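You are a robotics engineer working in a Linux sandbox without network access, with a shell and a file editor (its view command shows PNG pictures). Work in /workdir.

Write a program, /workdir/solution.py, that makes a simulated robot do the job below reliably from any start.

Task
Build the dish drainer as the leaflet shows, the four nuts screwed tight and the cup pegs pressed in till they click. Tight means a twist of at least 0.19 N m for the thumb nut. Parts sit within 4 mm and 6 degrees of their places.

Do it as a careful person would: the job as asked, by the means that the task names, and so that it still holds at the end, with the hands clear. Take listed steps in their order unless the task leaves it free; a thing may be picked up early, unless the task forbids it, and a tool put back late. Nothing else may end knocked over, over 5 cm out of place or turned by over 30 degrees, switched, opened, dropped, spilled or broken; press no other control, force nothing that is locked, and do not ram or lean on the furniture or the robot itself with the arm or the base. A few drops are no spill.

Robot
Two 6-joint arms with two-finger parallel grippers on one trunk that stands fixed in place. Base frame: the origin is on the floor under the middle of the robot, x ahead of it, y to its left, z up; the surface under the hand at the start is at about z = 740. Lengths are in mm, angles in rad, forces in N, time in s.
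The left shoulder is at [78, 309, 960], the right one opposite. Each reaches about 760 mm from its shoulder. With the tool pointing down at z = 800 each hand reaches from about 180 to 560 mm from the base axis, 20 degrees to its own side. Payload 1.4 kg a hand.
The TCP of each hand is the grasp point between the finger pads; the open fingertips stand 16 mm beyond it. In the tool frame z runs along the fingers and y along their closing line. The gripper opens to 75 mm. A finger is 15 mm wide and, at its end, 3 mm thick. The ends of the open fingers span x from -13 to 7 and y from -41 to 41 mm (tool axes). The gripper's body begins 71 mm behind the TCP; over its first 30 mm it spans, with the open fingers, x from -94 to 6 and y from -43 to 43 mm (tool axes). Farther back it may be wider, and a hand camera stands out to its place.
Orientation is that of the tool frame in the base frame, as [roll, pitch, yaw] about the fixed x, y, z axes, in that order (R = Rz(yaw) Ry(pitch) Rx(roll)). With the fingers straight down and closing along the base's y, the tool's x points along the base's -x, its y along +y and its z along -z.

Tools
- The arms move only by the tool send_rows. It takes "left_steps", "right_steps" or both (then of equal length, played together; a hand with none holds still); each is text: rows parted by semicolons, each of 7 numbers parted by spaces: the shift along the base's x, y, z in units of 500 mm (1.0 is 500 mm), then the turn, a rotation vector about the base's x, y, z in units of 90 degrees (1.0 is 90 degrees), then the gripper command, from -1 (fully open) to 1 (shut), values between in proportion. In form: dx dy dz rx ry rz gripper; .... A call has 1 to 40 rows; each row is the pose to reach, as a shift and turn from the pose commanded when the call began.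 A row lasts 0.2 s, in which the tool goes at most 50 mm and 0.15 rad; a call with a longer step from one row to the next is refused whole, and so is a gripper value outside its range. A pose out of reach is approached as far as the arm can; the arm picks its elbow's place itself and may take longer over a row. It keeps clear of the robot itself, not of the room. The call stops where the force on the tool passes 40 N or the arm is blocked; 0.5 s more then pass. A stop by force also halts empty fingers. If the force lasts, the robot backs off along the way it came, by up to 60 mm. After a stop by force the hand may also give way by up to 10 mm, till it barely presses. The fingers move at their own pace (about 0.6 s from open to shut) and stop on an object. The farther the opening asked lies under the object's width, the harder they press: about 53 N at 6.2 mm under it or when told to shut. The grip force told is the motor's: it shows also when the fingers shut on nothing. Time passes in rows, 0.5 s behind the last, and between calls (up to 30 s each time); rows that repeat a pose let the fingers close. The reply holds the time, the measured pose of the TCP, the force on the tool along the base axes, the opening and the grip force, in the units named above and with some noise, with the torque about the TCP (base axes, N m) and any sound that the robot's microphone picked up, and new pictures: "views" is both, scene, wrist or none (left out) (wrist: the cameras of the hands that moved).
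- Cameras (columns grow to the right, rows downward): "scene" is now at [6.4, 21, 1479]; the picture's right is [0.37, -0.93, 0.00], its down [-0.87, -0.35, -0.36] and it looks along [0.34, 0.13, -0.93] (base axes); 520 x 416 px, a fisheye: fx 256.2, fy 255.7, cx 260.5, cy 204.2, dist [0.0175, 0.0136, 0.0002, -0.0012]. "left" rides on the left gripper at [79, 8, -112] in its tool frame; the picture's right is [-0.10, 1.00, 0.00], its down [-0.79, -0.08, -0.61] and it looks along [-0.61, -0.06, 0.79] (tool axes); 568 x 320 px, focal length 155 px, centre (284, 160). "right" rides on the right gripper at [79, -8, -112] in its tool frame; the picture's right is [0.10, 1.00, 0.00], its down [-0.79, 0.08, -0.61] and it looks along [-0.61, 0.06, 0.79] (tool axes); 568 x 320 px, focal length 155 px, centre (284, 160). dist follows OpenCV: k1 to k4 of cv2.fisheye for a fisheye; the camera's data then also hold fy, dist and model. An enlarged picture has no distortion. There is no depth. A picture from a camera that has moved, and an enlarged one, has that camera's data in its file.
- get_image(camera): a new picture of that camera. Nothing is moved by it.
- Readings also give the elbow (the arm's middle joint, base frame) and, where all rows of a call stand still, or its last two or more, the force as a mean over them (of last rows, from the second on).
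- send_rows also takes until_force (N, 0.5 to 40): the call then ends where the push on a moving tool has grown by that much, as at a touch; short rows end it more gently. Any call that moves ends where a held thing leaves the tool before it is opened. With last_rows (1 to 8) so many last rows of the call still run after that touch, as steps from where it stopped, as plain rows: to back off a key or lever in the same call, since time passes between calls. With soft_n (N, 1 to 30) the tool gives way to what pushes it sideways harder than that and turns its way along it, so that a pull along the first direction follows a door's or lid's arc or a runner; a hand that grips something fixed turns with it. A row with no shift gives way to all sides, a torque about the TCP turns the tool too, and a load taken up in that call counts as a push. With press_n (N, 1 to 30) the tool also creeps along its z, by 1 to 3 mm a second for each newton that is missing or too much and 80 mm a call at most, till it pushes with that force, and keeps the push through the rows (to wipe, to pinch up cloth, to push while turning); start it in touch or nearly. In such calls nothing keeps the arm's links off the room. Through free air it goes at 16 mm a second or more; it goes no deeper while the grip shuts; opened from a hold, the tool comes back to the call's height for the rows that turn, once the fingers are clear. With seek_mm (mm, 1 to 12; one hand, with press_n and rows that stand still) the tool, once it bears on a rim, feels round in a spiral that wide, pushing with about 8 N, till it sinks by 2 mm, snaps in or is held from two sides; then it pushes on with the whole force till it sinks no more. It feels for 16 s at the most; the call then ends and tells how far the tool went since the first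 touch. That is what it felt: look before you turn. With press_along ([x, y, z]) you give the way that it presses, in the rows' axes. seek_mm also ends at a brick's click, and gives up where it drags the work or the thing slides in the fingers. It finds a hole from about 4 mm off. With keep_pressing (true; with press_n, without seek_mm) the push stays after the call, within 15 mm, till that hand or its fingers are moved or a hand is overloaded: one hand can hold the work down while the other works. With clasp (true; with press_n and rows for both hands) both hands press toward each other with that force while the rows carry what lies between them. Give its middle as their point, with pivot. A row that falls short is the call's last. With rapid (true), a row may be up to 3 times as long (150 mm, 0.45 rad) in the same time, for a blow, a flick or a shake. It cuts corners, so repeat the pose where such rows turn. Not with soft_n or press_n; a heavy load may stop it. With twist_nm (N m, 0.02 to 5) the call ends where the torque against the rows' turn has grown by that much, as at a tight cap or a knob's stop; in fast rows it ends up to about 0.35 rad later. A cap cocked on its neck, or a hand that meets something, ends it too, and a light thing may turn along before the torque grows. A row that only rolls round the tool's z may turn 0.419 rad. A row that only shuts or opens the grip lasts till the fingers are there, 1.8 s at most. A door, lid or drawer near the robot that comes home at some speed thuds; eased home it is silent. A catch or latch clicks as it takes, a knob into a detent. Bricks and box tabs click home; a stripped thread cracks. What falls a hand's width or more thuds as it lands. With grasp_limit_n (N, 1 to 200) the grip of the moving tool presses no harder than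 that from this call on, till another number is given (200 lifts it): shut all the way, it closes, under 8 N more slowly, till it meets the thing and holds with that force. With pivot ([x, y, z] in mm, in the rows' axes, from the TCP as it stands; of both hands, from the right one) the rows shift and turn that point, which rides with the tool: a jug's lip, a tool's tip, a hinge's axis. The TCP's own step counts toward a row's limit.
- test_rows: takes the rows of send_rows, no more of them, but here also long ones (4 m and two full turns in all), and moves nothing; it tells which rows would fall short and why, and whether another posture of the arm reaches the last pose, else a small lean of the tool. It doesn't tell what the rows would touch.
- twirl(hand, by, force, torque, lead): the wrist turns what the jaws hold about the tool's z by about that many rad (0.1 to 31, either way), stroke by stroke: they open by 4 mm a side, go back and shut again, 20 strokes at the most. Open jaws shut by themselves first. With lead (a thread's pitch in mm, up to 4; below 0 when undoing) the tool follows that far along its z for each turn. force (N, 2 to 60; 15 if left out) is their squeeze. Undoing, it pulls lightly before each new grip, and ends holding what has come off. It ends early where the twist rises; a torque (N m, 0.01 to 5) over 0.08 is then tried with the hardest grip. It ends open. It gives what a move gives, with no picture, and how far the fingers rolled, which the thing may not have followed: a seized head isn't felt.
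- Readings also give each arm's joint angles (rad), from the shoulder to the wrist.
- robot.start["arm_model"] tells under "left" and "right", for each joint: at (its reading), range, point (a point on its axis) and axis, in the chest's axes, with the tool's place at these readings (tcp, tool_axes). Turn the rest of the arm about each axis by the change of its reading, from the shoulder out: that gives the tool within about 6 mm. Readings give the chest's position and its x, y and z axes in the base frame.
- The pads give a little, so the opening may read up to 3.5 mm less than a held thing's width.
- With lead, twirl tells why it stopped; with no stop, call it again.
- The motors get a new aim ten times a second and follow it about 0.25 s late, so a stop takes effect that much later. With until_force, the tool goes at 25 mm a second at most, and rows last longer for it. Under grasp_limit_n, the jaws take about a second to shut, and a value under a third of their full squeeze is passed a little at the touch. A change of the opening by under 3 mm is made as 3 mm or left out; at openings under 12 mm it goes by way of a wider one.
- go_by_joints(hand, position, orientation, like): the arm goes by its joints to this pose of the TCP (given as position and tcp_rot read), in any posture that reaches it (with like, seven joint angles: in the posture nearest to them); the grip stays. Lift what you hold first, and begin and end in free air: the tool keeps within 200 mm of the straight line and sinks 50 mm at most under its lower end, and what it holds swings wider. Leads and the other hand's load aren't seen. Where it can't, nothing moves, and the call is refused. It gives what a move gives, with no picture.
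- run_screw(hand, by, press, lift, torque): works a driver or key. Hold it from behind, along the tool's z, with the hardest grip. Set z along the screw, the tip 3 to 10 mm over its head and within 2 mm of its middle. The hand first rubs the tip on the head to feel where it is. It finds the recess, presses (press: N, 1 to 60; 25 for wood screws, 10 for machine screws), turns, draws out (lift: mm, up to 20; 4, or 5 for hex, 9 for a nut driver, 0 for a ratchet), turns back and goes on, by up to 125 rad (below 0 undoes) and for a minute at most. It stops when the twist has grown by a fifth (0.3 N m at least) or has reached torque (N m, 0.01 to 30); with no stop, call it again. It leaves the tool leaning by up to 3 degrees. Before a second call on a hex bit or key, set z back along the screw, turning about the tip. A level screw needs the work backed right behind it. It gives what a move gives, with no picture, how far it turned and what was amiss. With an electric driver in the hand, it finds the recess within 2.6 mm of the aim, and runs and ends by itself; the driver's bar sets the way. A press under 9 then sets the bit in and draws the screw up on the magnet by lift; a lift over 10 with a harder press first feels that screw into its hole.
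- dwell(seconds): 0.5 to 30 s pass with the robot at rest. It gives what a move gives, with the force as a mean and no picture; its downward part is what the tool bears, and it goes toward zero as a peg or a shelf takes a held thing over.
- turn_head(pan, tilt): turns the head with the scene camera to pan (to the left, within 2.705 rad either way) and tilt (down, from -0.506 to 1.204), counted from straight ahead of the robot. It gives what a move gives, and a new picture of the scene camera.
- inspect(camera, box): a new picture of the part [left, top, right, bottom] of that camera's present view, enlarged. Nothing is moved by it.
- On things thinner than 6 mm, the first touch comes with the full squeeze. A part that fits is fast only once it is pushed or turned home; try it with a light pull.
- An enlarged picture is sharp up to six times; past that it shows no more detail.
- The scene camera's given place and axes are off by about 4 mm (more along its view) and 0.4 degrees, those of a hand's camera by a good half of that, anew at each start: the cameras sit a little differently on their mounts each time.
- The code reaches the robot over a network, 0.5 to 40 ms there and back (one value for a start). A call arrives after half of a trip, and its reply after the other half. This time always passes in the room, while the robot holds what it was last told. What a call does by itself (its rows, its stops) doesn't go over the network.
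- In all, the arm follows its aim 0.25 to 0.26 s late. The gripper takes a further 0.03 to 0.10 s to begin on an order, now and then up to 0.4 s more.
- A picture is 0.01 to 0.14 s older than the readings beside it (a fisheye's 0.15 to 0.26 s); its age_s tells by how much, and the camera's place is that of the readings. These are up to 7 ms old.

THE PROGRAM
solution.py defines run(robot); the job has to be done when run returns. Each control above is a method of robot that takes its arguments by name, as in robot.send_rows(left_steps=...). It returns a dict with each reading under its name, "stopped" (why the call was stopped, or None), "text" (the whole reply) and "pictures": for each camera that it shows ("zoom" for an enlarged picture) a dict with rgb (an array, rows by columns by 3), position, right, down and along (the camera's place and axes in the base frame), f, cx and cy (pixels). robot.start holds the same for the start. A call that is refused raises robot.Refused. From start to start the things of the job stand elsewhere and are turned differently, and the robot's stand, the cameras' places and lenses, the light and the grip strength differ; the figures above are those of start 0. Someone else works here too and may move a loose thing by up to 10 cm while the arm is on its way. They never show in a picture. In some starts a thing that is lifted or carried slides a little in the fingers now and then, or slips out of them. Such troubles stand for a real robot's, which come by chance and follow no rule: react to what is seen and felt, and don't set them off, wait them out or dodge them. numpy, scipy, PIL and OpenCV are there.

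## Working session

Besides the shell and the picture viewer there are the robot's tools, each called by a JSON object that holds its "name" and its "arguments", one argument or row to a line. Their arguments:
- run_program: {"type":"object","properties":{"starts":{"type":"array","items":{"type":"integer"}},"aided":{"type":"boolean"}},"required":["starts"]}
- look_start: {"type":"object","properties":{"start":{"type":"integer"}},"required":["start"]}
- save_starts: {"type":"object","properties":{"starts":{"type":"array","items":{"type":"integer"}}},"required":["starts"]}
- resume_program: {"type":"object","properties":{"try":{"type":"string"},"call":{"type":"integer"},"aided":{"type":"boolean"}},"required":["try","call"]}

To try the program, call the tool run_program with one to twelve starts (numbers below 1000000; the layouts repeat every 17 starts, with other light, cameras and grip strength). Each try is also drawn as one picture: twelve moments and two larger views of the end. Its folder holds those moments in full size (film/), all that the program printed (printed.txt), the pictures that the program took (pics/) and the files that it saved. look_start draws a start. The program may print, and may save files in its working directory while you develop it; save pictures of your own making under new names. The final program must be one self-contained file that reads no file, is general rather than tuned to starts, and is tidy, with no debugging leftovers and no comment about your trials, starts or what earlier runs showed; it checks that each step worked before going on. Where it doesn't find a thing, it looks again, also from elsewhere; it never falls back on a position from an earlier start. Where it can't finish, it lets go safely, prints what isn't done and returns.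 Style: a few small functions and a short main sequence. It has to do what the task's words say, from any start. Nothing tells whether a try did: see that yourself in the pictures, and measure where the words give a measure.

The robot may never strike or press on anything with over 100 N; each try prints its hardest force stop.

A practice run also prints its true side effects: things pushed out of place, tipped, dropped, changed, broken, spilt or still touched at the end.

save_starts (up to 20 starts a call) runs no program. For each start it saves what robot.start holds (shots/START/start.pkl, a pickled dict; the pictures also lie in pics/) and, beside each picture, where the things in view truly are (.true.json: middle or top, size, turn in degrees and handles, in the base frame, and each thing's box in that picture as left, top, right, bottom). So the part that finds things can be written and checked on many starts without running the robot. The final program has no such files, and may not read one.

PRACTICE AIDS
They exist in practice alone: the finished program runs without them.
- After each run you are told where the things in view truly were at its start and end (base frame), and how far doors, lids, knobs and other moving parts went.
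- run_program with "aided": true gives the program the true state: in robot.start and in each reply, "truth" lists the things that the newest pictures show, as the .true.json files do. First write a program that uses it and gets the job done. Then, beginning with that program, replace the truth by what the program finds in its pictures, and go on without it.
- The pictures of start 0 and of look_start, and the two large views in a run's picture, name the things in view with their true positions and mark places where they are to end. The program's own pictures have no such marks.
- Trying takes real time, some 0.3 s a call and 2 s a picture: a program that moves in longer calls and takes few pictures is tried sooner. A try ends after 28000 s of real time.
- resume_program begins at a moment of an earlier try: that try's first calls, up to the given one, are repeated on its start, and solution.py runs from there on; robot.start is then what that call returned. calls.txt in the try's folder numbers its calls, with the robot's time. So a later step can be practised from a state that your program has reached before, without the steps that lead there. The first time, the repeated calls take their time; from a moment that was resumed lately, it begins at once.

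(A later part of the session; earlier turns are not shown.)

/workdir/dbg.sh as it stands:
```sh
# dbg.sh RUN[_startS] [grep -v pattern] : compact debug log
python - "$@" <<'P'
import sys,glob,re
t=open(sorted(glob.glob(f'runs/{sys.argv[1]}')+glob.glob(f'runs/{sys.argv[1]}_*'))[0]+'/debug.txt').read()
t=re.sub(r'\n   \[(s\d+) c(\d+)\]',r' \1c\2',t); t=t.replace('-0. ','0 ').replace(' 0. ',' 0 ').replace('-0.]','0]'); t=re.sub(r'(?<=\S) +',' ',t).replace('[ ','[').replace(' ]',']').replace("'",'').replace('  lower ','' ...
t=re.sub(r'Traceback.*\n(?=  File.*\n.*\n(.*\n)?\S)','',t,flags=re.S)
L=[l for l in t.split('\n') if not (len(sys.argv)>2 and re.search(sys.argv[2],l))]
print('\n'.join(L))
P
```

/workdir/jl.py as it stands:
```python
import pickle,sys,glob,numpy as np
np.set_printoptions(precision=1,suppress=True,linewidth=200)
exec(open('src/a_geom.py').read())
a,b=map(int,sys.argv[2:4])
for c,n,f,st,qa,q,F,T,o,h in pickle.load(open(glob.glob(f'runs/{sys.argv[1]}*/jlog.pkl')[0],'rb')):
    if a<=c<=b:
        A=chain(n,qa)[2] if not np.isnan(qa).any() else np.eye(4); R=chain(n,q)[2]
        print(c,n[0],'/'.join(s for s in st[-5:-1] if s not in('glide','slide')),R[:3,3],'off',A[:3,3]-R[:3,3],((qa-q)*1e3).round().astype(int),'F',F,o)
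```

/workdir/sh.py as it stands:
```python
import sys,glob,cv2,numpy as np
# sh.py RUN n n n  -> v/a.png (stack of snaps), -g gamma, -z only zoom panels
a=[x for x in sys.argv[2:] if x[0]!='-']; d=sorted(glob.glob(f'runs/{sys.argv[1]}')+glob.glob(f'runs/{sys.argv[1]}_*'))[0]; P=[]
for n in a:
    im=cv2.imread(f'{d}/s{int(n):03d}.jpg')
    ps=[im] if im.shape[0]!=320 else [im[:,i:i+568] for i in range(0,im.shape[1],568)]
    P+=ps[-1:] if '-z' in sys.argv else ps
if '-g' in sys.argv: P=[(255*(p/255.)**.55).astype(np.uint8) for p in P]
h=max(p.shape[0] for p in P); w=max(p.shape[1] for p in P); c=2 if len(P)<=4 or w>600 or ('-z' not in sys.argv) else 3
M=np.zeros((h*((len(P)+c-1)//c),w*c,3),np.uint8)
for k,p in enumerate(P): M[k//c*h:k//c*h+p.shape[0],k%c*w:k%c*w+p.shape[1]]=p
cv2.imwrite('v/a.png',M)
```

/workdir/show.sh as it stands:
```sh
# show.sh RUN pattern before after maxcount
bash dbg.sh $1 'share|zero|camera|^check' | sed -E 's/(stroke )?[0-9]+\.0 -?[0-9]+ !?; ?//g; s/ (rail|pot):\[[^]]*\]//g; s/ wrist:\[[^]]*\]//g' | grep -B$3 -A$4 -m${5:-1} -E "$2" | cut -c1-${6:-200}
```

```bash
cd /workdir && bash show.sh 057_start128 "plan nut" 0 12 1 150; python jl.py 057_start128 840 866 | cut -c1-150;  python sh.py 057_start128 0
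```

```text
plan nut 3.128509455968988 left [183.5 -52.4 740.] [-125. -2. 35.]
  look {nut: 0.81} nut:[0.2 0.5 0 0 0 0] s0c845
  TRUE nut stand [2.1 -9.9 0] tilt 0 
  touch [0.1 3.5 11.7] 1.0164114294817637
  there nut [-0.6 1.1 0.6] [0.9 0.2 -3. 5.1 20.1 -9.2]
  lifted nut 24.4 [1.8 -3.2 -1.7] -1.0
  slide [0. 0 0.] 0.00 0.00
  slide [-0.2 0 1.] 0.69 0.77
  look {nut: 0.82, base: 0.81, rail: 1.0} pinch:[0.3 0 0.2 0.1 1.9 0.1] base:[0.6 -0.8 0 0 0 -2.6] s1c867
  TRUE nut held [0.3 -2.5 -0.5] tilt 1 rel [0.6 0.4 -0.5]
  miss [-5.6 -3.3 12.5 10.9 18.8 14.3]
  look {nut: 0.75, base: 0.77, rail: 1.0} pinch:[0.2 0 0.2 0.1 0.3 0] base:[-0.2 0 0 0 0 1.2] s2c871
  TRUE nut held [0.7 -1.4 -1.3] tilt 1 rel [-0.3 0.8 -1.3]
840 r move/go [ 112.4 -527.6 1019.1] off [-0.9  0.   0.2] [-7 -4  2 -2 -5 -2] F [ 1.9 -1.3  1.4] 34.8
841 l move/go [ 262.2  548.5 1103.6] off [-0.4 -1.2 -0.6] [  2 -10  14  -8   1  -3] F [-2.3 -2.5 -2.8] 35.1
842 l travel/move/swing [228.8 -61.8 794. ] off [ 0.2 -0.2 -2.6] [ 0  8 -3 -4 -1 -7] F [ 1.9 -2.3  0.1] 38.3
843 l move/go [228.6 -61.7 793.9] off [ 0.4 -0.3 -2.5] [ 0  7 -2 -5  0 -6] F [ 0.9 -0.9  1. ] 38.3
844 l approach/g/look_at/view [228.6 -61.7 793.9] off [ 0.4 -0.3 -2.5] [ 0  7 -2 -5  0 -6] F [ 0.6 -0.8 -0.5] 38.3
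846 l travel/move/swing [213.8 -68.8 807.5] off [-0.5 -0.4 -1. ] [ 2  3 -1 -2  0 -5] F [-3.5  5.9  0.6] 38.3
847 l move/go [173.1 -68.5 787.1] off [-0.5 -0.6 -0.6] [  0  -2   7 -11  -6  -4] F [ 4.4 -5.9 -1.2] 38.3
848 l come_down/settle [173.5 -68.9 781.5] off [-0.8 -0.3 -2. ] [ 0  4  4 -9 -5 -4] F [-0.1  0.4  1.1] 38.3
849 l take/approach/come_down/settle [173.  -69.1 780.1] off [-1.  -0.3 -2.3] [  1   2   8 -15  -5  -3] F [0.3 2.2 0.6] 38.3
850 l come_down/settle [172.4 -69.5 764.1] off [ 0.4  0.  -2.7] [ -2   4   6 -14  -4  -7] F [-2.6  4.2  2.3] 38.3
851 l take/approach/come_down/settle [172.4 -69.9 763.7] off [ 0.7  0.5 -4.4] [ -2   7   8 -19  -1  -8] F [ 1.5 -2.4  4.3] 38.3
852 l take/approach/come_down/settle [172.3 -69.9 763.3] off [ 1.1  0.8 -5.9] [ -1   8  10 -24   6  -6] F [-0.1  1.6  7.7] 38.0
853 l take/approach/come_down/settle [172.3 -69.7 762.8] off [ 1.5  1.  -6.9] [  0  12   7 -22  11  -9] F [ 1.8  0.6 10.7] 38.0
854 l take/approach/come_down/settle [172.4 -69.1 762.3] off [ 1.8  0.6 -7.5] [  2  12   8 -26  16  -5] F [ 0.1  3.5 11.7] 38.0
855 l come_down/relax [172.5 -69.  764.4] off [-0.1 -0.1 -1.1] [ 2  2  1 -4  3  1] F [-0.6  1.1  0.6] 38.3
856 l carry/take/close/set_opening [173.1 -69.4 764.1] off [-0.7  0.3 -0.8] [ 3 -3  8 -9  4  0] F [-1.2  2.2  0.5] 24.9
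857 l add_part/carry/take/close [173.1 -69.4 764.1] off [-0.7  0.3 -0.8] [ 3 -3  8 -9  4  0] F [-1.1  1.3  0.3] 24.9
858 l add_part/carry/take/set_opening [173.2 -69.4 764.3] off [-0.8  0.3 -1. ] [ 3 -3  8 -9  4  0] F [ 0.5  0.  -0.4] 24.4
859 l take/go [173.8 -69.8 780.3] off [-0.7  0.6 -1. ] [ 1  3  0  1  0 -5] F [ 1.8 -3.2 -1.7] 24.4
860 l add_part/carry/take/view [173.8 -69.8 780.3] off [-0.7  0.6 -1. ] [ 1  3  0  1  0 -5] F [ 0.2 -2.1 -0.6] 24.4
862 l move/go [264.6 -70.1 827.4] off [ 0.4 -0.  -1.9] [ 2  2  1 -5  7 -3] F [-3.7  4.4  0.3] 24.4
863 l travel/move/swing [372.9 144.1 840.9] off [ 1.8  0.7 -0.4] [ -4   3  -3  -1  -1 -14] F [ 2.  -1.7 -0.2] 24.4
864 l move/go [335.3 146.6 819.9] off [-0.6 -1.7 -0.2] [ 3 -1  0 -2 -5 -1] F [ 2.6 -1.8 -1.1] 24.4
865 l line_up/g/sight/view [335.1 146.1 820.3] off [-0.4 -1.2 -0.6] [ 2  0  2 -4 -5 -3] F [ 2.  -2.  -1.4] 24.4
```

View /workdir/v/a.png

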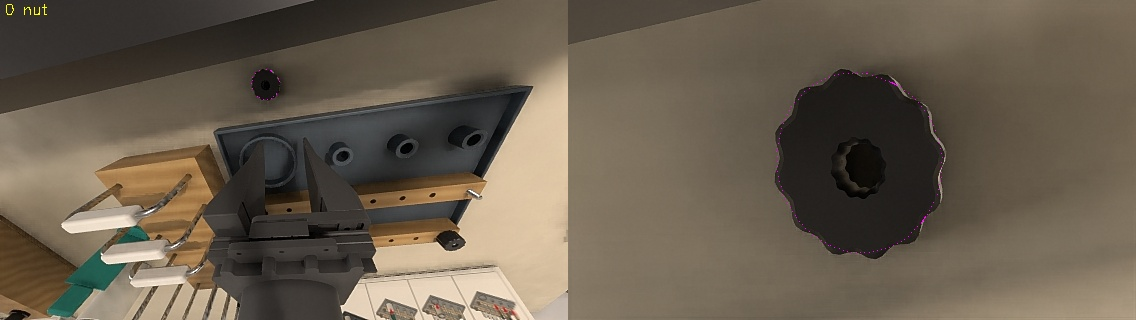

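```bash
cd /workdir && ./mk.sh && wc solution.py src/*.py && cat mk.sh && ls runs | tail -5
```

```text
  2036  12389  98981 solution.py
   160    720   4768 src/a_geom.py
   152    971   7196 src/b_shapes.py
   247   1551  12227 src/c_vision.py
   178   1047   8876 src/d_hand.py
   157   1057   8139 src/e_survey.py
   299   2236  17095 src/f_plan.py
   157    969   7994 src/g_world.py
   429   2618  20115 src/h_skills.py
   150    781   6407 src/i_main.py
  3965  24339 191798 total
#!/bin/bash
# mk.sh [RUN CHECKPOINT] : dev build (src/*.py + dev3.py), optionally resuming from a pickled world
( cat src/[a-z]_*.py; cat dev3.py; if [ -n "$1" ]; then echo "def resumed(robot):
    world=restore(robot,'$1','$2'); ${3:-_run(robot,world)}"; fi ) > solution.py
054_start118
054_start128
055_start110
056_start110
057_start128
```

```bash
cd /workdir && cat src/h_skills.py src/i_main.py
```

```text
# ---------------------------------------------------------------- handling the parts

def look(world, hand, view, traced, slack, spots):
    """Fits some bodies to a view of the hand's camera and to enlargements of some spots (body, points)."""
    scene, slack = world.scene(), [loose(hand.wrist, 1.5 * PLAY)] + slack
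    fit([view], traced, slack, scene, (4, 3, 2), 3)
    views = [view] + [v for v in (enlarge(world.robot, hand.name, view, apply(b.pose, p)) for b, p in spots) if v]
    share, _ = fit(views, traced, slack, scene, (5, 3, 2))
    hand.keep_play()
    debug("  look", {b.kind: round(float(s), 2) for b, s in share.items()}, *[f"{b.kind}:{gap(T, b.local) * K}" for b, T, _ in slack])  # DEV
    snap(views, traced, world, traced[0].kind)  # DEV
    return share


def around(body):
    return body, skin(body.kind)


def root_of(body):
    return body if body.parent is None else root_of(body.parent)


def landmarks(world, body):
    """The thing on the table that a body rides on, and the large parts built onto that."""
    root = root_of(body)
    return [b for b in world.family(root) if b is root or b.kind in ("rail", "pot")]


def lose(world, part):
    part.put(part.pose)
    world.lost.add(part)
    world.untight = [nut for nut in world.untight if nut is not part]


def look_at(world, hand, part, search_mm, search_rad=0.06):
    """Finds exactly where a standing part is. A rail that was moved along itself looks much the same from close by."""
    root, *others = landmarks(world, part)
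    own = [part] if part.solids and part is not root else []
    others = [b for b in others if b is not part]
    slack = [loose(b, 0.7, 0.7, 0.5, 0.01, 0.04, 0.01) for b in own] + [loose(b, SNUG) for b in others]
    before, view, shift = part.local, hand.view(), (search_mm, search_mm // 2 * 2 + 1)
    turn = 0 if root.kind in ROUND else (search_rad, int(search_rad * 40) * 2 + 1)
    best_nudge(view, own + [root] + others, root, lattice(shift, shift, 0, 0, 0, turn), world.scene(), spacing=3)
    if "hoop" in part.kind:
        best_nudge(view, [part], part, lattice(0, 0, 0, 0, (0.08, 17), 0), world.scene(), spacing=3)
    if part.kind == "divider" and part is root:
        trials = [nudged(part.local, step) for step in lattice((2, 3), (2, 3), 0, 0, 0, (0.7, 11))]
        part.local = max(trials, key=lambda pose: support(view, part, pose, world.scene()))
    share = look(world, hand, view, own + [root] + others, [sliding(root, 4, 0.05)] + slack, [around((own + [root])[0])])
    slid_along = root.kind == "rail" and share[root] < 0.9 and root not in world.doubted
    if slid_along or max(share[b] for b in [root] + others) < 0.4:
        world.doubted |= {root} if slid_along else set()
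        world.lost |= {root} - {world.base}
        raise Trouble(f"the {root.kind} is not where it was")
    world.unseen[part] = world.unseen[part] + 1 if own and share[part] < 0.4 else 0
    if world.unseen[part] > 2:
        lose(world, part)
    if world.unseen[part]:
        part.local = before
        raise Trouble(f"the {part.kind} is not seen where it was")


def come_down(hand, pose):
    """Brings the open fingers down to a pose, or as near as they get without bearing on anything."""
    idle = hand.force[2]
    hand.settle(pose)
    if hand.force[2] - idle > 5:
        debug("  touch", hand.force, hand.pose[2, 3] - pose[2, 3])  # DEV
        hand.relax(1)
    if norm((hand.pose - pose)[:3, 3]) > 6:
        raise Trouble(f"something is in the way of the {hand.name} hand")


def approach(world, hand, part, pose):
    """Finds a part, and brings the open fingers round it: to a pose that moves with it."""
    grip, on_part = GRIPS[part.kind], inv(part.pose) @ pose
    if blind(pose):
        travel(world, hand, vantage(Room(world), pose, grip.opening), grip.opening)
        look_at(world, hand, part, 16)
    travel(world, hand, raised(part.pose @ on_part, grip.lift + 10), grip.opening)
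    for height, search_mm in ((18, 16), (0, 4)):
        if not blind(pose):
            look_at(world, hand, part, search_mm)
        come_down(hand, raised(part.pose @ on_part, height))
    debug("  there", part.kind, hand.force, gap(part.pose @ on_part, hand.pose) * K)  # DEV


def close(hand, newtons):
    hand.set_opening(0, grasp_limit_n=newtons)
    hand.send([hand.aim] * (4 if newtons < 10 else 2))


def take(world, plan):
    """Grips a part and lifts it clear of its seat. One that sticks, sits askew or slides far is set down again."""
    hand, part, grip = plan.hand, plan.part, GRIPS[plan.part.kind]
    approach(world, hand, part, plan.take)
    close(hand, 8)
    hand.pinch.local, hand.snapped, hand.origin = frame(PAD), False, (part.local, part.parent)
    hand.seat = inv(plan.hold @ frame(PAD))
    hand.held, part.parent, part.local = part, hand.pinch, hand.seat
    hand.set_opening(0, grasp_limit_n=200)
    start = hand.pose
    hand.go(raised(start, grip.lift), 10, hold=3)
    debug("  lifted", part.kind, hand.opening, hand.force, "%.1f" % (hand.aim - hand.read)[2, 3])  # DEV
    slid = note_slide(world, hand, hand.view())
    if hand.opening > grip.width + 3 or (hand.aim - hand.read)[2, 3] > 14 or slid > SLIDE:
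        hand.go(raised(start, slid), 6)
        release(world, hand, *hand.origin)
        raise Trouble(f"the {part.kind} does not come away cleanly")


def foot_of(part):
    return skin(part.kind)[skin(part.kind)[:, 2] < 25]


def note_slide(world, hand, view):
    """Finds how far the held part has slid down in the fingers. That is its seat from now on."""
    part, before, scene = hand.held, hand.pinch.local, world.scene()
    points, height = apply(part.pose, skin(part.kind)), part.place[2]
    depth = int(max(points[:, 2].max() - hand.pinch.place[2], 0)) + 7
    points = points[norm(points - hand.pinch.place) < 45]
    view = enlarge(world.robot, hand.name, view, [points + 8 * UP, points - depth * UP]) or view
    unmoved = support(view, part, part.pose, scene)
    best_nudge(view, [part], hand.pinch, np.outer(np.arange(-depth, 9), np.r_[hand.pinch.pose[2, :3], 0, 0, 0]), scene, 2.5, 2)
    debug("  slide", gap(before, hand.pinch.local)[:3], "%.2f %.2f" % (unmoved, support(view, part, part.pose, scene)))  # DEV
    if norm(gap(before, hand.pinch.local)) > 3.5 and 1 - support(view, part, part.pose, scene) < 0.65 * (1 - unmoved):
        correct_depth(hand, 0)
    else:
        hand.pinch.local = before
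    return height - part.place[2]


def sight(world, hand, parent, wide):
    """Finds how the held part sits in the fingers, and where the thing is that it goes into."""
    part, view, neighbours = hand.held, hand.view(), landmarks(world, parent) if parent else []
    edge_on = "hoop" in part.kind
    slack = [(hand.pinch, frame(PAD), [1.5, 0.3, 1.5, 0.008, 0.001 if edge_on else 0.04, 0.008])]
    slack += [sliding(parent, 1.5, 0.01)] + [loose(b, SNUG) for b in neighbours[1:]] if parent else []
    if wide:
        note_slide(world, hand, view)
    if wide and not edge_on:
        best_nudge(view, [part], hand.pinch, lattice((6, 9), 0, (3, 5), 0, (0.12, 9), 0), world.scene(), spacing=3)
    if wide and parent:
        best_nudge(view, neighbours, parent, lattice((14, 15), (14, 15), 0, 0, 0, (0.03, 5)), world.scene(), spacing=3)
    spots = [around(part)] if part.kind in ("rail", "nut") else [(part, np.vstack([foot_of(part), foot_of(part) - 20 * UP]))]
    share = look(world, hand, view, [part] + neighbours, slack, spots)
    if share[part] < 0.3 or max([share[b] for b in neighbours], default=1) < 0.4:
        hand.pinch.local, part.local = frame(PAD), hand.seat
        raise Trouble(f"the {part.kind} or its place is not to be seen")


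def shaken(T, about, row, size):
    """A pose on a rosette round T, of that size in mm."""
    way = size * np.sin(1.257 * row) * np.array([np.cos(0.27 * row), np.sin(0.27 * row), 0])
    return shifted(turned(T, UP * 0.005 * size * np.sin(1.7 * row), about), way)


def line_up(world, hand, goal, parent):
    """Aims the held part at a pose on a parent, going by what the camera sees of both.
    A fading shake frees the joints each time, so that the mean of what they leave can be taken out."""
    part, left = hand.held, []
    for i in range(6):
        sight(world, hand, parent, i == 0)
        target = parent.pose @ goal if parent else goal
        miss = norm(apply(target, foot_of(part)) - apply(part.pose, foot_of(part))).max()
        debug("  miss", gap(target, part.pose) * K)  # DEV
        left += [gap(hand.aim, hand.read)] * (i > 0)
        aim = hand.reading_at(target @ inv(part.pose) @ hand.pose)
        hand.slide(nudged(aim, -np.mean(left, 0)) if left else aim, 8, hold=0)
        if not parent or (i > 1 and miss < 3):
            return
        hand.send([shaken(hand.aim, part.place, row + 6 * i, 3 - 0.3 * row) for row in range(11)])


def lower(hand, floor, shake):
    """Lowers the part till it rests, shaking it where it enters or sticks."""
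    part, level, rows = hand.held, hand.aim, itertools.count()
    top, idle, depth, stuck = part.place[2], hand.force[2], 0, 0
    while stuck < (6 if shake else 2):
        before = part.place[2]
        entering = shake and depth < 9
        end = top - before + (4 if entering or stuck else np.clip(before - floor, 4, 6))
        path = np.linspace(end - 4.5 if stuck else depth, end, 13 if entering or (shake and stuck) else 3)[1:]
        sizes = shake * (len(path) > 2) * np.minimum(np.arange(len(path))[::-1] / 2, 1)
        hand.send([shaken(raised(level, -z), part.place, next(rows), size) for z, size in zip(path, sizes)])
        depth, stuck = end, stuck + 1 if before - part.place[2] < 1.2 or hand.force[2] - idle > 6 else 0
        debug("  lower %.1f" % (part.place[2] - floor), stuck, "%.1f" % hand.force[2], end=";")  # DEV
        if stuck and part.place[2] - floor < (7 if part.kind == "peg" else 3.5):
            break
    debug()  # DEV


def correct_depth(hand, error):
    """A picture tells the way to the held part better than its distance. A touch has shown its height to be out by so much."""
    part = hand.held
    ray = part.place - hand.camera.place
    pose = shifted(part.pose, -error * ray / ray[2])
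    hand.pinch.local = frame(PAD)
    part.put(pose, hand.pinch)


def lift_off(hand, part):
    hand.go(raised(hand.pose, GRIPS[part.kind].lift + 8), 8)


def let_go(hand, part):
    """Opens the fingers by stages, so that a part has come to rest before it is free to tip, and lifts them."""
    hand.relax(-1)
    close(hand, 2)
    for _ in range(2):
        hand.set_opening(hand.opening + 3.4)
    lift_off(hand, part)


def release(world, hand, pose, parent):
    part = hand.held
    if parent is world.base and (part.kind == "nut" or (part.kind == "peg" and not hand.snapped)):
        world.untight.append(part)
    part.parent, part.local, hand.held = parent, pose, None
    let_go(hand, part)


def insert(world, hand, goal, parent):
    """Lowers the held part into its place. Where it comes to rest on the rim instead, that tells how to aim better.
    A nut is first set on the tip of its stud on purpose, since seat and tip lie too close together to tell apart."""
    part, grip = hand.held, GRIPS[hand.held.kind]
    floor = (parent.pose @ goal)[2, 3]
    for aside, farther in [(6, 0)] * (part.kind == "nut") + [(0, mm) for mm in (0, 0, 0, 2.5, -2.5, 5, -5)]:
        ahead = unit((part.place - hand.camera.place) * (1, 1, 0)) @ parent.pose[:3, :3]
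        line_up(world, hand, shifted(goal, grip.entry * UP + farther * ahead + aside * np.cross(UP, ahead)), parent)
        correct_depth(hand, 0)
        lower(hand, *((floor + grip.rim, 0) if aside else (floor, 3)))
        if part.kind == "peg" and hand.snapped:
            return
        sight(world, hand, parent, True)
        debug("  seated", aside, farther, gap(parent.pose @ goal, part.pose) * K)  # DEV
        *across, height = part.place - (parent.pose @ goal)[:3, 3]
        if not aside and height < grip.seated and norm(across) < 6 and np.ptp(apply(part.pose, foot_of(part) * (1, 1, 0))[:, 2]) < 7.5:
            return
        if grip.rim and abs(height - grip.rim) < 8:
            correct_depth(hand, height - grip.rim)
        hand.go(raised(hand.pose, floor + grip.entry + 4 - part.place[2]), 6)
    if hand.origin[1] is None:
        hand.errand = hand.origin
        give(world, hand, *hand.errand)
        lose(world, part)
    raise Trouble(f"the {part.kind} does not go into its place")


def give(world, hand, goal, parent):
    """Sets the held part into its place on a parent, or onto the table."""
    part, grip = hand.held, GRIPS[hand.held.kind]
    entry = grip.entry if parent else 12
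    variants = goal @ turns_of(part.kind)
    poses = (parent.pose if parent else np.eye(4)) @ variants @ inv(part.pose) @ hand.pose
    cost = Room(world).cost(hand, poses, grip.width + 6, entry + 8)
    goal = variants[cost.argmin()]
    travel(world, hand, raised(poses[cost.argmin()], entry + 11))
    if parent:
        insert(world, hand, goal, parent)
    else:
        line_up(world, hand, raised(goal, entry), None)
        lower(hand, goal[2, 3], 0)
    if part.kind == "peg" and parent:
        push_home(hand)
    release(world, hand, goal, parent)
    look_at(world, hand, part, 4)
    if parent:
        part.local = goal


def carry(world, plan, goal, parent):
    plan.hand.errand = goal, parent
    take(world, plan)
    give(world, plan.hand, goal, parent)


def back_off(world, hand):
    """After a setback: notes what has slipped, lets go of what is not being carried, and lifts the hand."""
    part = hand.held
    if part and hand.opening < THINNEST:
        hand.held, place = None, part.place
        part.local, part.parent = hand.origin
        if part.kind not in SLENDER or norm((part.place - place)[:2]) > 15:
            lose(world, part)
    hand.relax()
    if not hand.held and hand.grip > 0.9:
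        hand.set_opening(hand.opening + 8)
    for height in (40, 25, 10):
        if hand.pose[2, 3] < TABLE_Z + 150 and np.isfinite(strain(hand.joints_to(raised(hand.pose, height)), 0.02)):
            with contextlib.suppress(Trouble):
                hand.go(raised(hand.pose, height), 8)
            return


def push_home(hand):
    """Pushes the gripped peg straight down, harder and harder, till it clicks."""
    start = apply(hand.read, PAD)
    for _ in range(12):
        if not hand.snapped and hand.force[2] < 30:
            hand.push(-3.5 * UP, (start - apply(hand.read, PAD)) * (0.7, 0.7, 0))
            debug("  press", apply(hand.read, PAD) - start, hand.force, hand.snapped)  # DEV


def press(world, peg):
    """Grips a peg afresh that stands in its socket, and pushes it home."""
    plan = plan_transfer(Room(world, [peg]), world.hands, peg, peg.pose)
    if not plan.hand:
        raise Trouble("there is no room to press a peg")
    approach(world, plan.hand, peg, plan.take)
    plan.hand.snapped = False
    close(plan.hand, 8)
    close(plan.hand, 200)
    push_home(plan.hand)
    let_go(plan.hand, peg)
    if not plan.hand.snapped:
        raise Trouble("a peg does not click")


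def screw(world, nut):
    """Turns a nut down its stud, stroke by stroke. Once it is snug, a slow stroke has to meet the full twist."""
    base, seat = world.base, frame((*nut.local[:2, 3], FLOOR + RAIL_HEIGHT))
    turn, snug, stops = 0.0, False, 0
    cost, hand, tilt, first, last = plan_strokes(Room(world, [nut]), world.hands, (base.pose @ seat)[:3, 3])
    debug("strokes", cost, np.degrees([tilt, first, last]))  # DEV
    if np.isinf(cost):
        raise Trouble("there is no room to turn a nut")

    def at(heading):
        return grasp(nut.place + GRIPS["nut"].heights[0] * UP, heading, tilt)

    def sweep(a, b, pace, **options):
        return hand.glide(lambda u: hand.reading_at(at(a + (b - a) * u)), pace, **options)["stopped"]

    approach(world, hand, nut, at(first))
    while turn < 60:
        close(hand, 200 if snug else 25)
        if abs(hand.opening - GRIPS["nut"].width) > 2.5:
            raise Trouble("the fingers have missed a nut")
        stopped = sweep(first, first - 0.35, 6, twist_nm=0.27) if snug else sweep(first, last, 24, twist_nm=0.2)
        now = first - wrap(first - yaw_of(hand.pose @ frame(rotation=DOWN)) - 1) - 1
        debug("  stroke", np.degrees(first - now).round(), (hand.reply[hand.name + "_torque"][2] * 100).__round__(), "!" * bool(stopped), end=";")  # DEV
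        hand.set_opening(35)
        turn += first - now
        left = max(nut.local[2, 3] - seat[2, 3] - (first - now) / (2 * np.pi), 0)
        nut.local = raised(seat, left)
        if snug:
            before = base.pose
            look_at(world, hand, nut, 8, 0.3)
            debug("  turns %.2f" % (turn / 6.283), "base", gap(before, base.pose) * K)  # DEV
            stops = stops + 1 if stopped or gap(before, base.pose)[5] < -0.06 else 0
            if stops >= (1 if left < 0.7 else 3):
                return lift_off(hand, nut)
        snug = bool(stopped) or (not snug and left == 0)
        sweep(now, first, 24)
    raise Trouble("a nut does not get tight")


def straighten(world, hoop):
    """Looks whether a hoop leans in its holes, and if so stands it upright with the fingertips. Tells whether it leaned."""
    seat = hoop.local = frame(hoop.local[:3, 3], rz(np.pi * round(yaw_of(hoop.local) / np.pi)))
    plan = plan_transfer(Room(world, [hoop]), world.hands, hoop, hoop.pose)
    if not plan.hand:
        return False
    hand, on_hoop = plan.hand, inv(hoop.pose) @ plan.take
    on_hoop = raised(on_hoop, GRIPS[hoop.kind].heights[-1] - apply(on_hoop, PAD)[2])
    travel(world, hand, raised(hoop.pose @ on_hoop, 34), 19)
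    look_at(world, hand, hoop, 8)
    leaning = abs(gap(seat, hoop.local)[4]) > 0.035
    debug("lean", hoop.kind, gap(seat, hoop.local) * K, leaning)  # DEV
    if leaning:
        come_down(hand, raised(hoop.pose @ on_hoop, 18))
        look_at(world, hand, hoop, 4)
        come_down(hand, hoop.pose @ on_hoop)
        close(hand, 8)
        hand.settle(world.base.pose @ seat @ on_hoop)
        let_go(hand, hoop)
    hoop.local = seat
    return leaning


def drag(world, plan, thing, shift):
    """Slides a thing over the table."""
    hand = plan.hand
    approach(world, hand, plan.part, plan.take)
    close(hand, 8)
    close(hand, 200)
    start = hand.pose
    with contextlib.suppress(Trouble):
        hand.go(shifted(start, shift), 8)
        hand.settle(shifted(start, shift), within=3)
    debug("  pulled", thing.kind, hand.force, hand.opening, hand.pose[:3, 3] - start[:3, 3])  # DEV
    moved = (hand.pose - start)[:3, 3] * (1, 1, 0)
    thing.local = shifted(thing.local, moved)
    world.slid[thing] += moved
    hand.relax()
    hand.set_opening(hand.opening + 14)
    lift_off(hand, plan.part)
    look_at(world, hand, thing, 16)


def slide_aside(world, thing, shift):
    """Clears a thing's way of small things and slides it. Tells whether the way could be cleared."""
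    path = distance_to(hull_mask(np.vstack([extent([thing]), extent([thing]) + shift]))) < 10
    for other in small_things(world, thing):
        if in_way(thing, shift[None], other)[0]:
            cost, plan, spot = plan_rest(world, other, avoid=path)
            if cost > 7:
                world.stuck.add(other)
                return False
            debug("rest", other.kind, other.place, spot[:3, 3], cost, plan.hand.name)  # DEV
            carry(world, plan, spot, None)
    plan = plan_drag(world, thing, shift) if shift.any() else NO_WAY
    debug("shift", shift, thing.kind, plan.cost)  # DEV
    if plan.hand:
        drag(world, plan, thing, shift)
    return True


def return_holders(world):
    """Slides the holders that were pulled aside back to near where they stood."""
    for holder in world.holders:
        way = world.slid[holder]
        shifts = np.vstack([lathe(0, 0, [(24, 0)], 12), np.zeros(3)]) - way
        cost = slide_costs(world, holder, shifts) + norm(shifts) / 100
        if norm(way) > ASTRAY and np.isfinite(cost.min()):
            slide_aside(world, holder, shifts[cost.argmin()])


# ---------------------------------------------------------------- the leaflet's steps

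STEPS = {"rail": [(0, y, FLOOR) for y in RAIL_Y],
         "nut": [(x, y, FLOOR + RAIL_HEIGHT + THREAD) for x in (-STUD_X, STUD_X) for y in RAIL_Y],
         "tall hoop": [(x, np.mean(RAIL_Y), FLOOR) for x in HOOP_X[:3]],
         "low hoop": [(x, np.mean(RAIL_Y), FLOOR) for x in HOOP_X[3:]],
         "peg": [(x, y, FLOOR) for x, y in SOCKETS],
         "pot": [(*RING, FLOOR)],
         "divider": [(*RING, FLOOR + 4)]}


def spare(world, kind):
    return [b for b in world.standing() if b.kind == kind and b.parent is not world.base]


def open_places(world, kind):
    built = [b.local[:3, 3] for b in world.kit if b.kind == kind and b.parent is world.base]
    return [place for place in STEPS[kind] if all(norm(place - other) > 12 for other in built)]


def jobs_left(world, now):
    jobs = []
    for kind in STEPS:
        sides = {"left" if b.place[1] > 0 else "right" for b in spare(world, kind)}
        hands = list(SIDE) if kind == "nut" or not sides else sides
        jobs += [(hands, place, 1 if kind == now else 0.5) for place in open_places(world, kind)]
    return jobs


def choose_places(world, kind, parts):
    """The places to fill next: the farthest from the parts first, so that nothing is in the way later."""
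    places, side = open_places(world, kind), shoulder("left" if parts[0].place[1] > 0 else "right")
    return places if kind == "nut" else [max(places, key=lambda place: norm(apply(world.base.pose, place) - side))]


def easiest(world, parts):
    """The easiest transfer of one of some like parts into the drainer, and its place there."""
    places = [frame(place) for place in choose_places(world, parts[0].kind, parts)]
    options = [(plan_transfer(room, world.hands, part, world.base.pose @ goal), goal)
               for part in parts for room in [Room(world, [part])] for goal in places]
    return min(options, key=lambda option: option[0].cost)


def add_part(world, kind):
    """Builds in the easiest part of a kind. If even that is awkward, hands it on by way of the table or makes room for it."""
    base, parts = world.base, spare(world, kind)
    if not parts:
        raise Trouble(f"no {kind} is to be found")
    plan, goal = easiest(world, parts)
    debug("plan", kind, plan.cost, plan.hand and plan.hand.name, plan.part.place, goal[:3, 3])  # DEV
    if plan.cost > 3 and not plan.part.parent:
        cost, first, spot = plan_rest(world, plan.part, base.pose @ goal)
        if cost < plan.cost:
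            debug("relay", cost, spot[:3, 3])  # DEV
            return carry(world, first, spot, None)
    if plan.cost > 3:
        cost, thing, shift = plan_room(world, plan.part, lambda: easiest(world, [plan.part])[0].cost)
        if cost + 1.2 < plan.cost:
            debug("relay", cost)  # DEV
            return slide_aside(world, thing, shift)
    if not plan.hand:
        raise Trouble(f"no hand can bring a {kind} to its place")
    carry(world, plan, goal, base)


def do_step(world, kind):
    """Builds in all parts of one kind; each nut or peg is made fast before the next is fetched."""
    if world.step != kind:
        return_holders(world)
        world.step = kind
    world.stuck.clear()
    while not slide_aside(world, world.base, plan_shift(world, jobs_left(world, kind))):
        continue
    for _ in range(20):
        checkpoint(world, f"{kind}{len(open_places(world, kind))}{'s' * len(world.untight)}")  # DEV
        if world.untight:
            {"nut": screw, "peg": press}[kind](world, world.untight[0])
            world.untight.pop(0)
        elif open_places(world, kind):
            add_part(world, kind)
        else:
            return
        world.whim = 0
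    raise Trouble(f"the {kind}s get no nearer to their places")


def build(world):
    """Goes through the leaflet's steps from wherever the work stands."""
    for hand in world.hands:
        if hand.held:
            give(world, hand, *hand.errand)
    for kind in STEPS:
        if open_places(world, kind) or any(part.kind == kind for part in world.untight):
            checkpoint(world, kind)  # DEV
            do_step(world, kind)
    checkpoint(world, "end")  # DEV
    hoops = [b for b in world.standing() if b.kind == "tall hoop"]
    for _ in range(3):
        if not [hoop for hoop in sorted(hoops, key=lambda b: -b.local[0, 3]) if straighten(world, hoop)]:
            break


def get_ready(world):
    """Frees the hands from where they are, takes stock of the table and makes sure of the arms."""
    for hand in world.hands:
        back_off(world, hand)
    survey(world)
    for hand in world.hands:
        if len(hand.sightings) < 4:
            calibrate_camera(world, hand)
            calibrate_arm(world, hand)
    search_by_hand(world)


def attempt(*steps):
    """Runs some steps till one fails. Tells whether all worked."""
    try:
        for step in steps:
            step()
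        return True
    except Trouble as trouble:
        print("Setback:", trouble)
        debug("SETBACK", trouble, [f.name for f in traceback.extract_tb(trouble.__traceback__)][1:], CALLS[0])  # DEV
        return False


def leave_off(world, hand):
    """Sets down what a hand still holds, where it came from or else on the table, and takes the hand away."""
    attempt(lambda: back_off(world, hand))
    if hand.held:
        attempt(lambda: give(world, hand, *hand.origin))
    if hand.held:
        attempt(lambda: back_off(world, hand), lambda: give(world, hand, free_spot(world, hand), None))
    attempt(lambda: back_off(world, hand), lambda: park(world, hand))


def left_to_do(world):
    return ([f"{kind} not built in" for kind in STEPS for _ in open_places(world, kind)]
            + [f"{part.kind} not fast" for part in world.untight]
            + [f"{holder.kind} not put back" for holder in world.holders if norm(world.slid[holder]) > 50])


def run(robot, world=None):
    world, setbacks = world or World(robot), collections.Counter()
    while max(setbacks.values(), default=0) < 7 and not attempt(lambda: get_ready(world), lambda: build(world)):
        setbacks[len(left_to_do(world))] += 1
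        world.whim = setbacks[len(left_to_do(world))] - 1
    for hand in world.hands:
        leave_off(world, hand)
    print("Not done: " + ", ".join(left_to_do(world)) if left_to_do(world) else "The drainer is built.")
```

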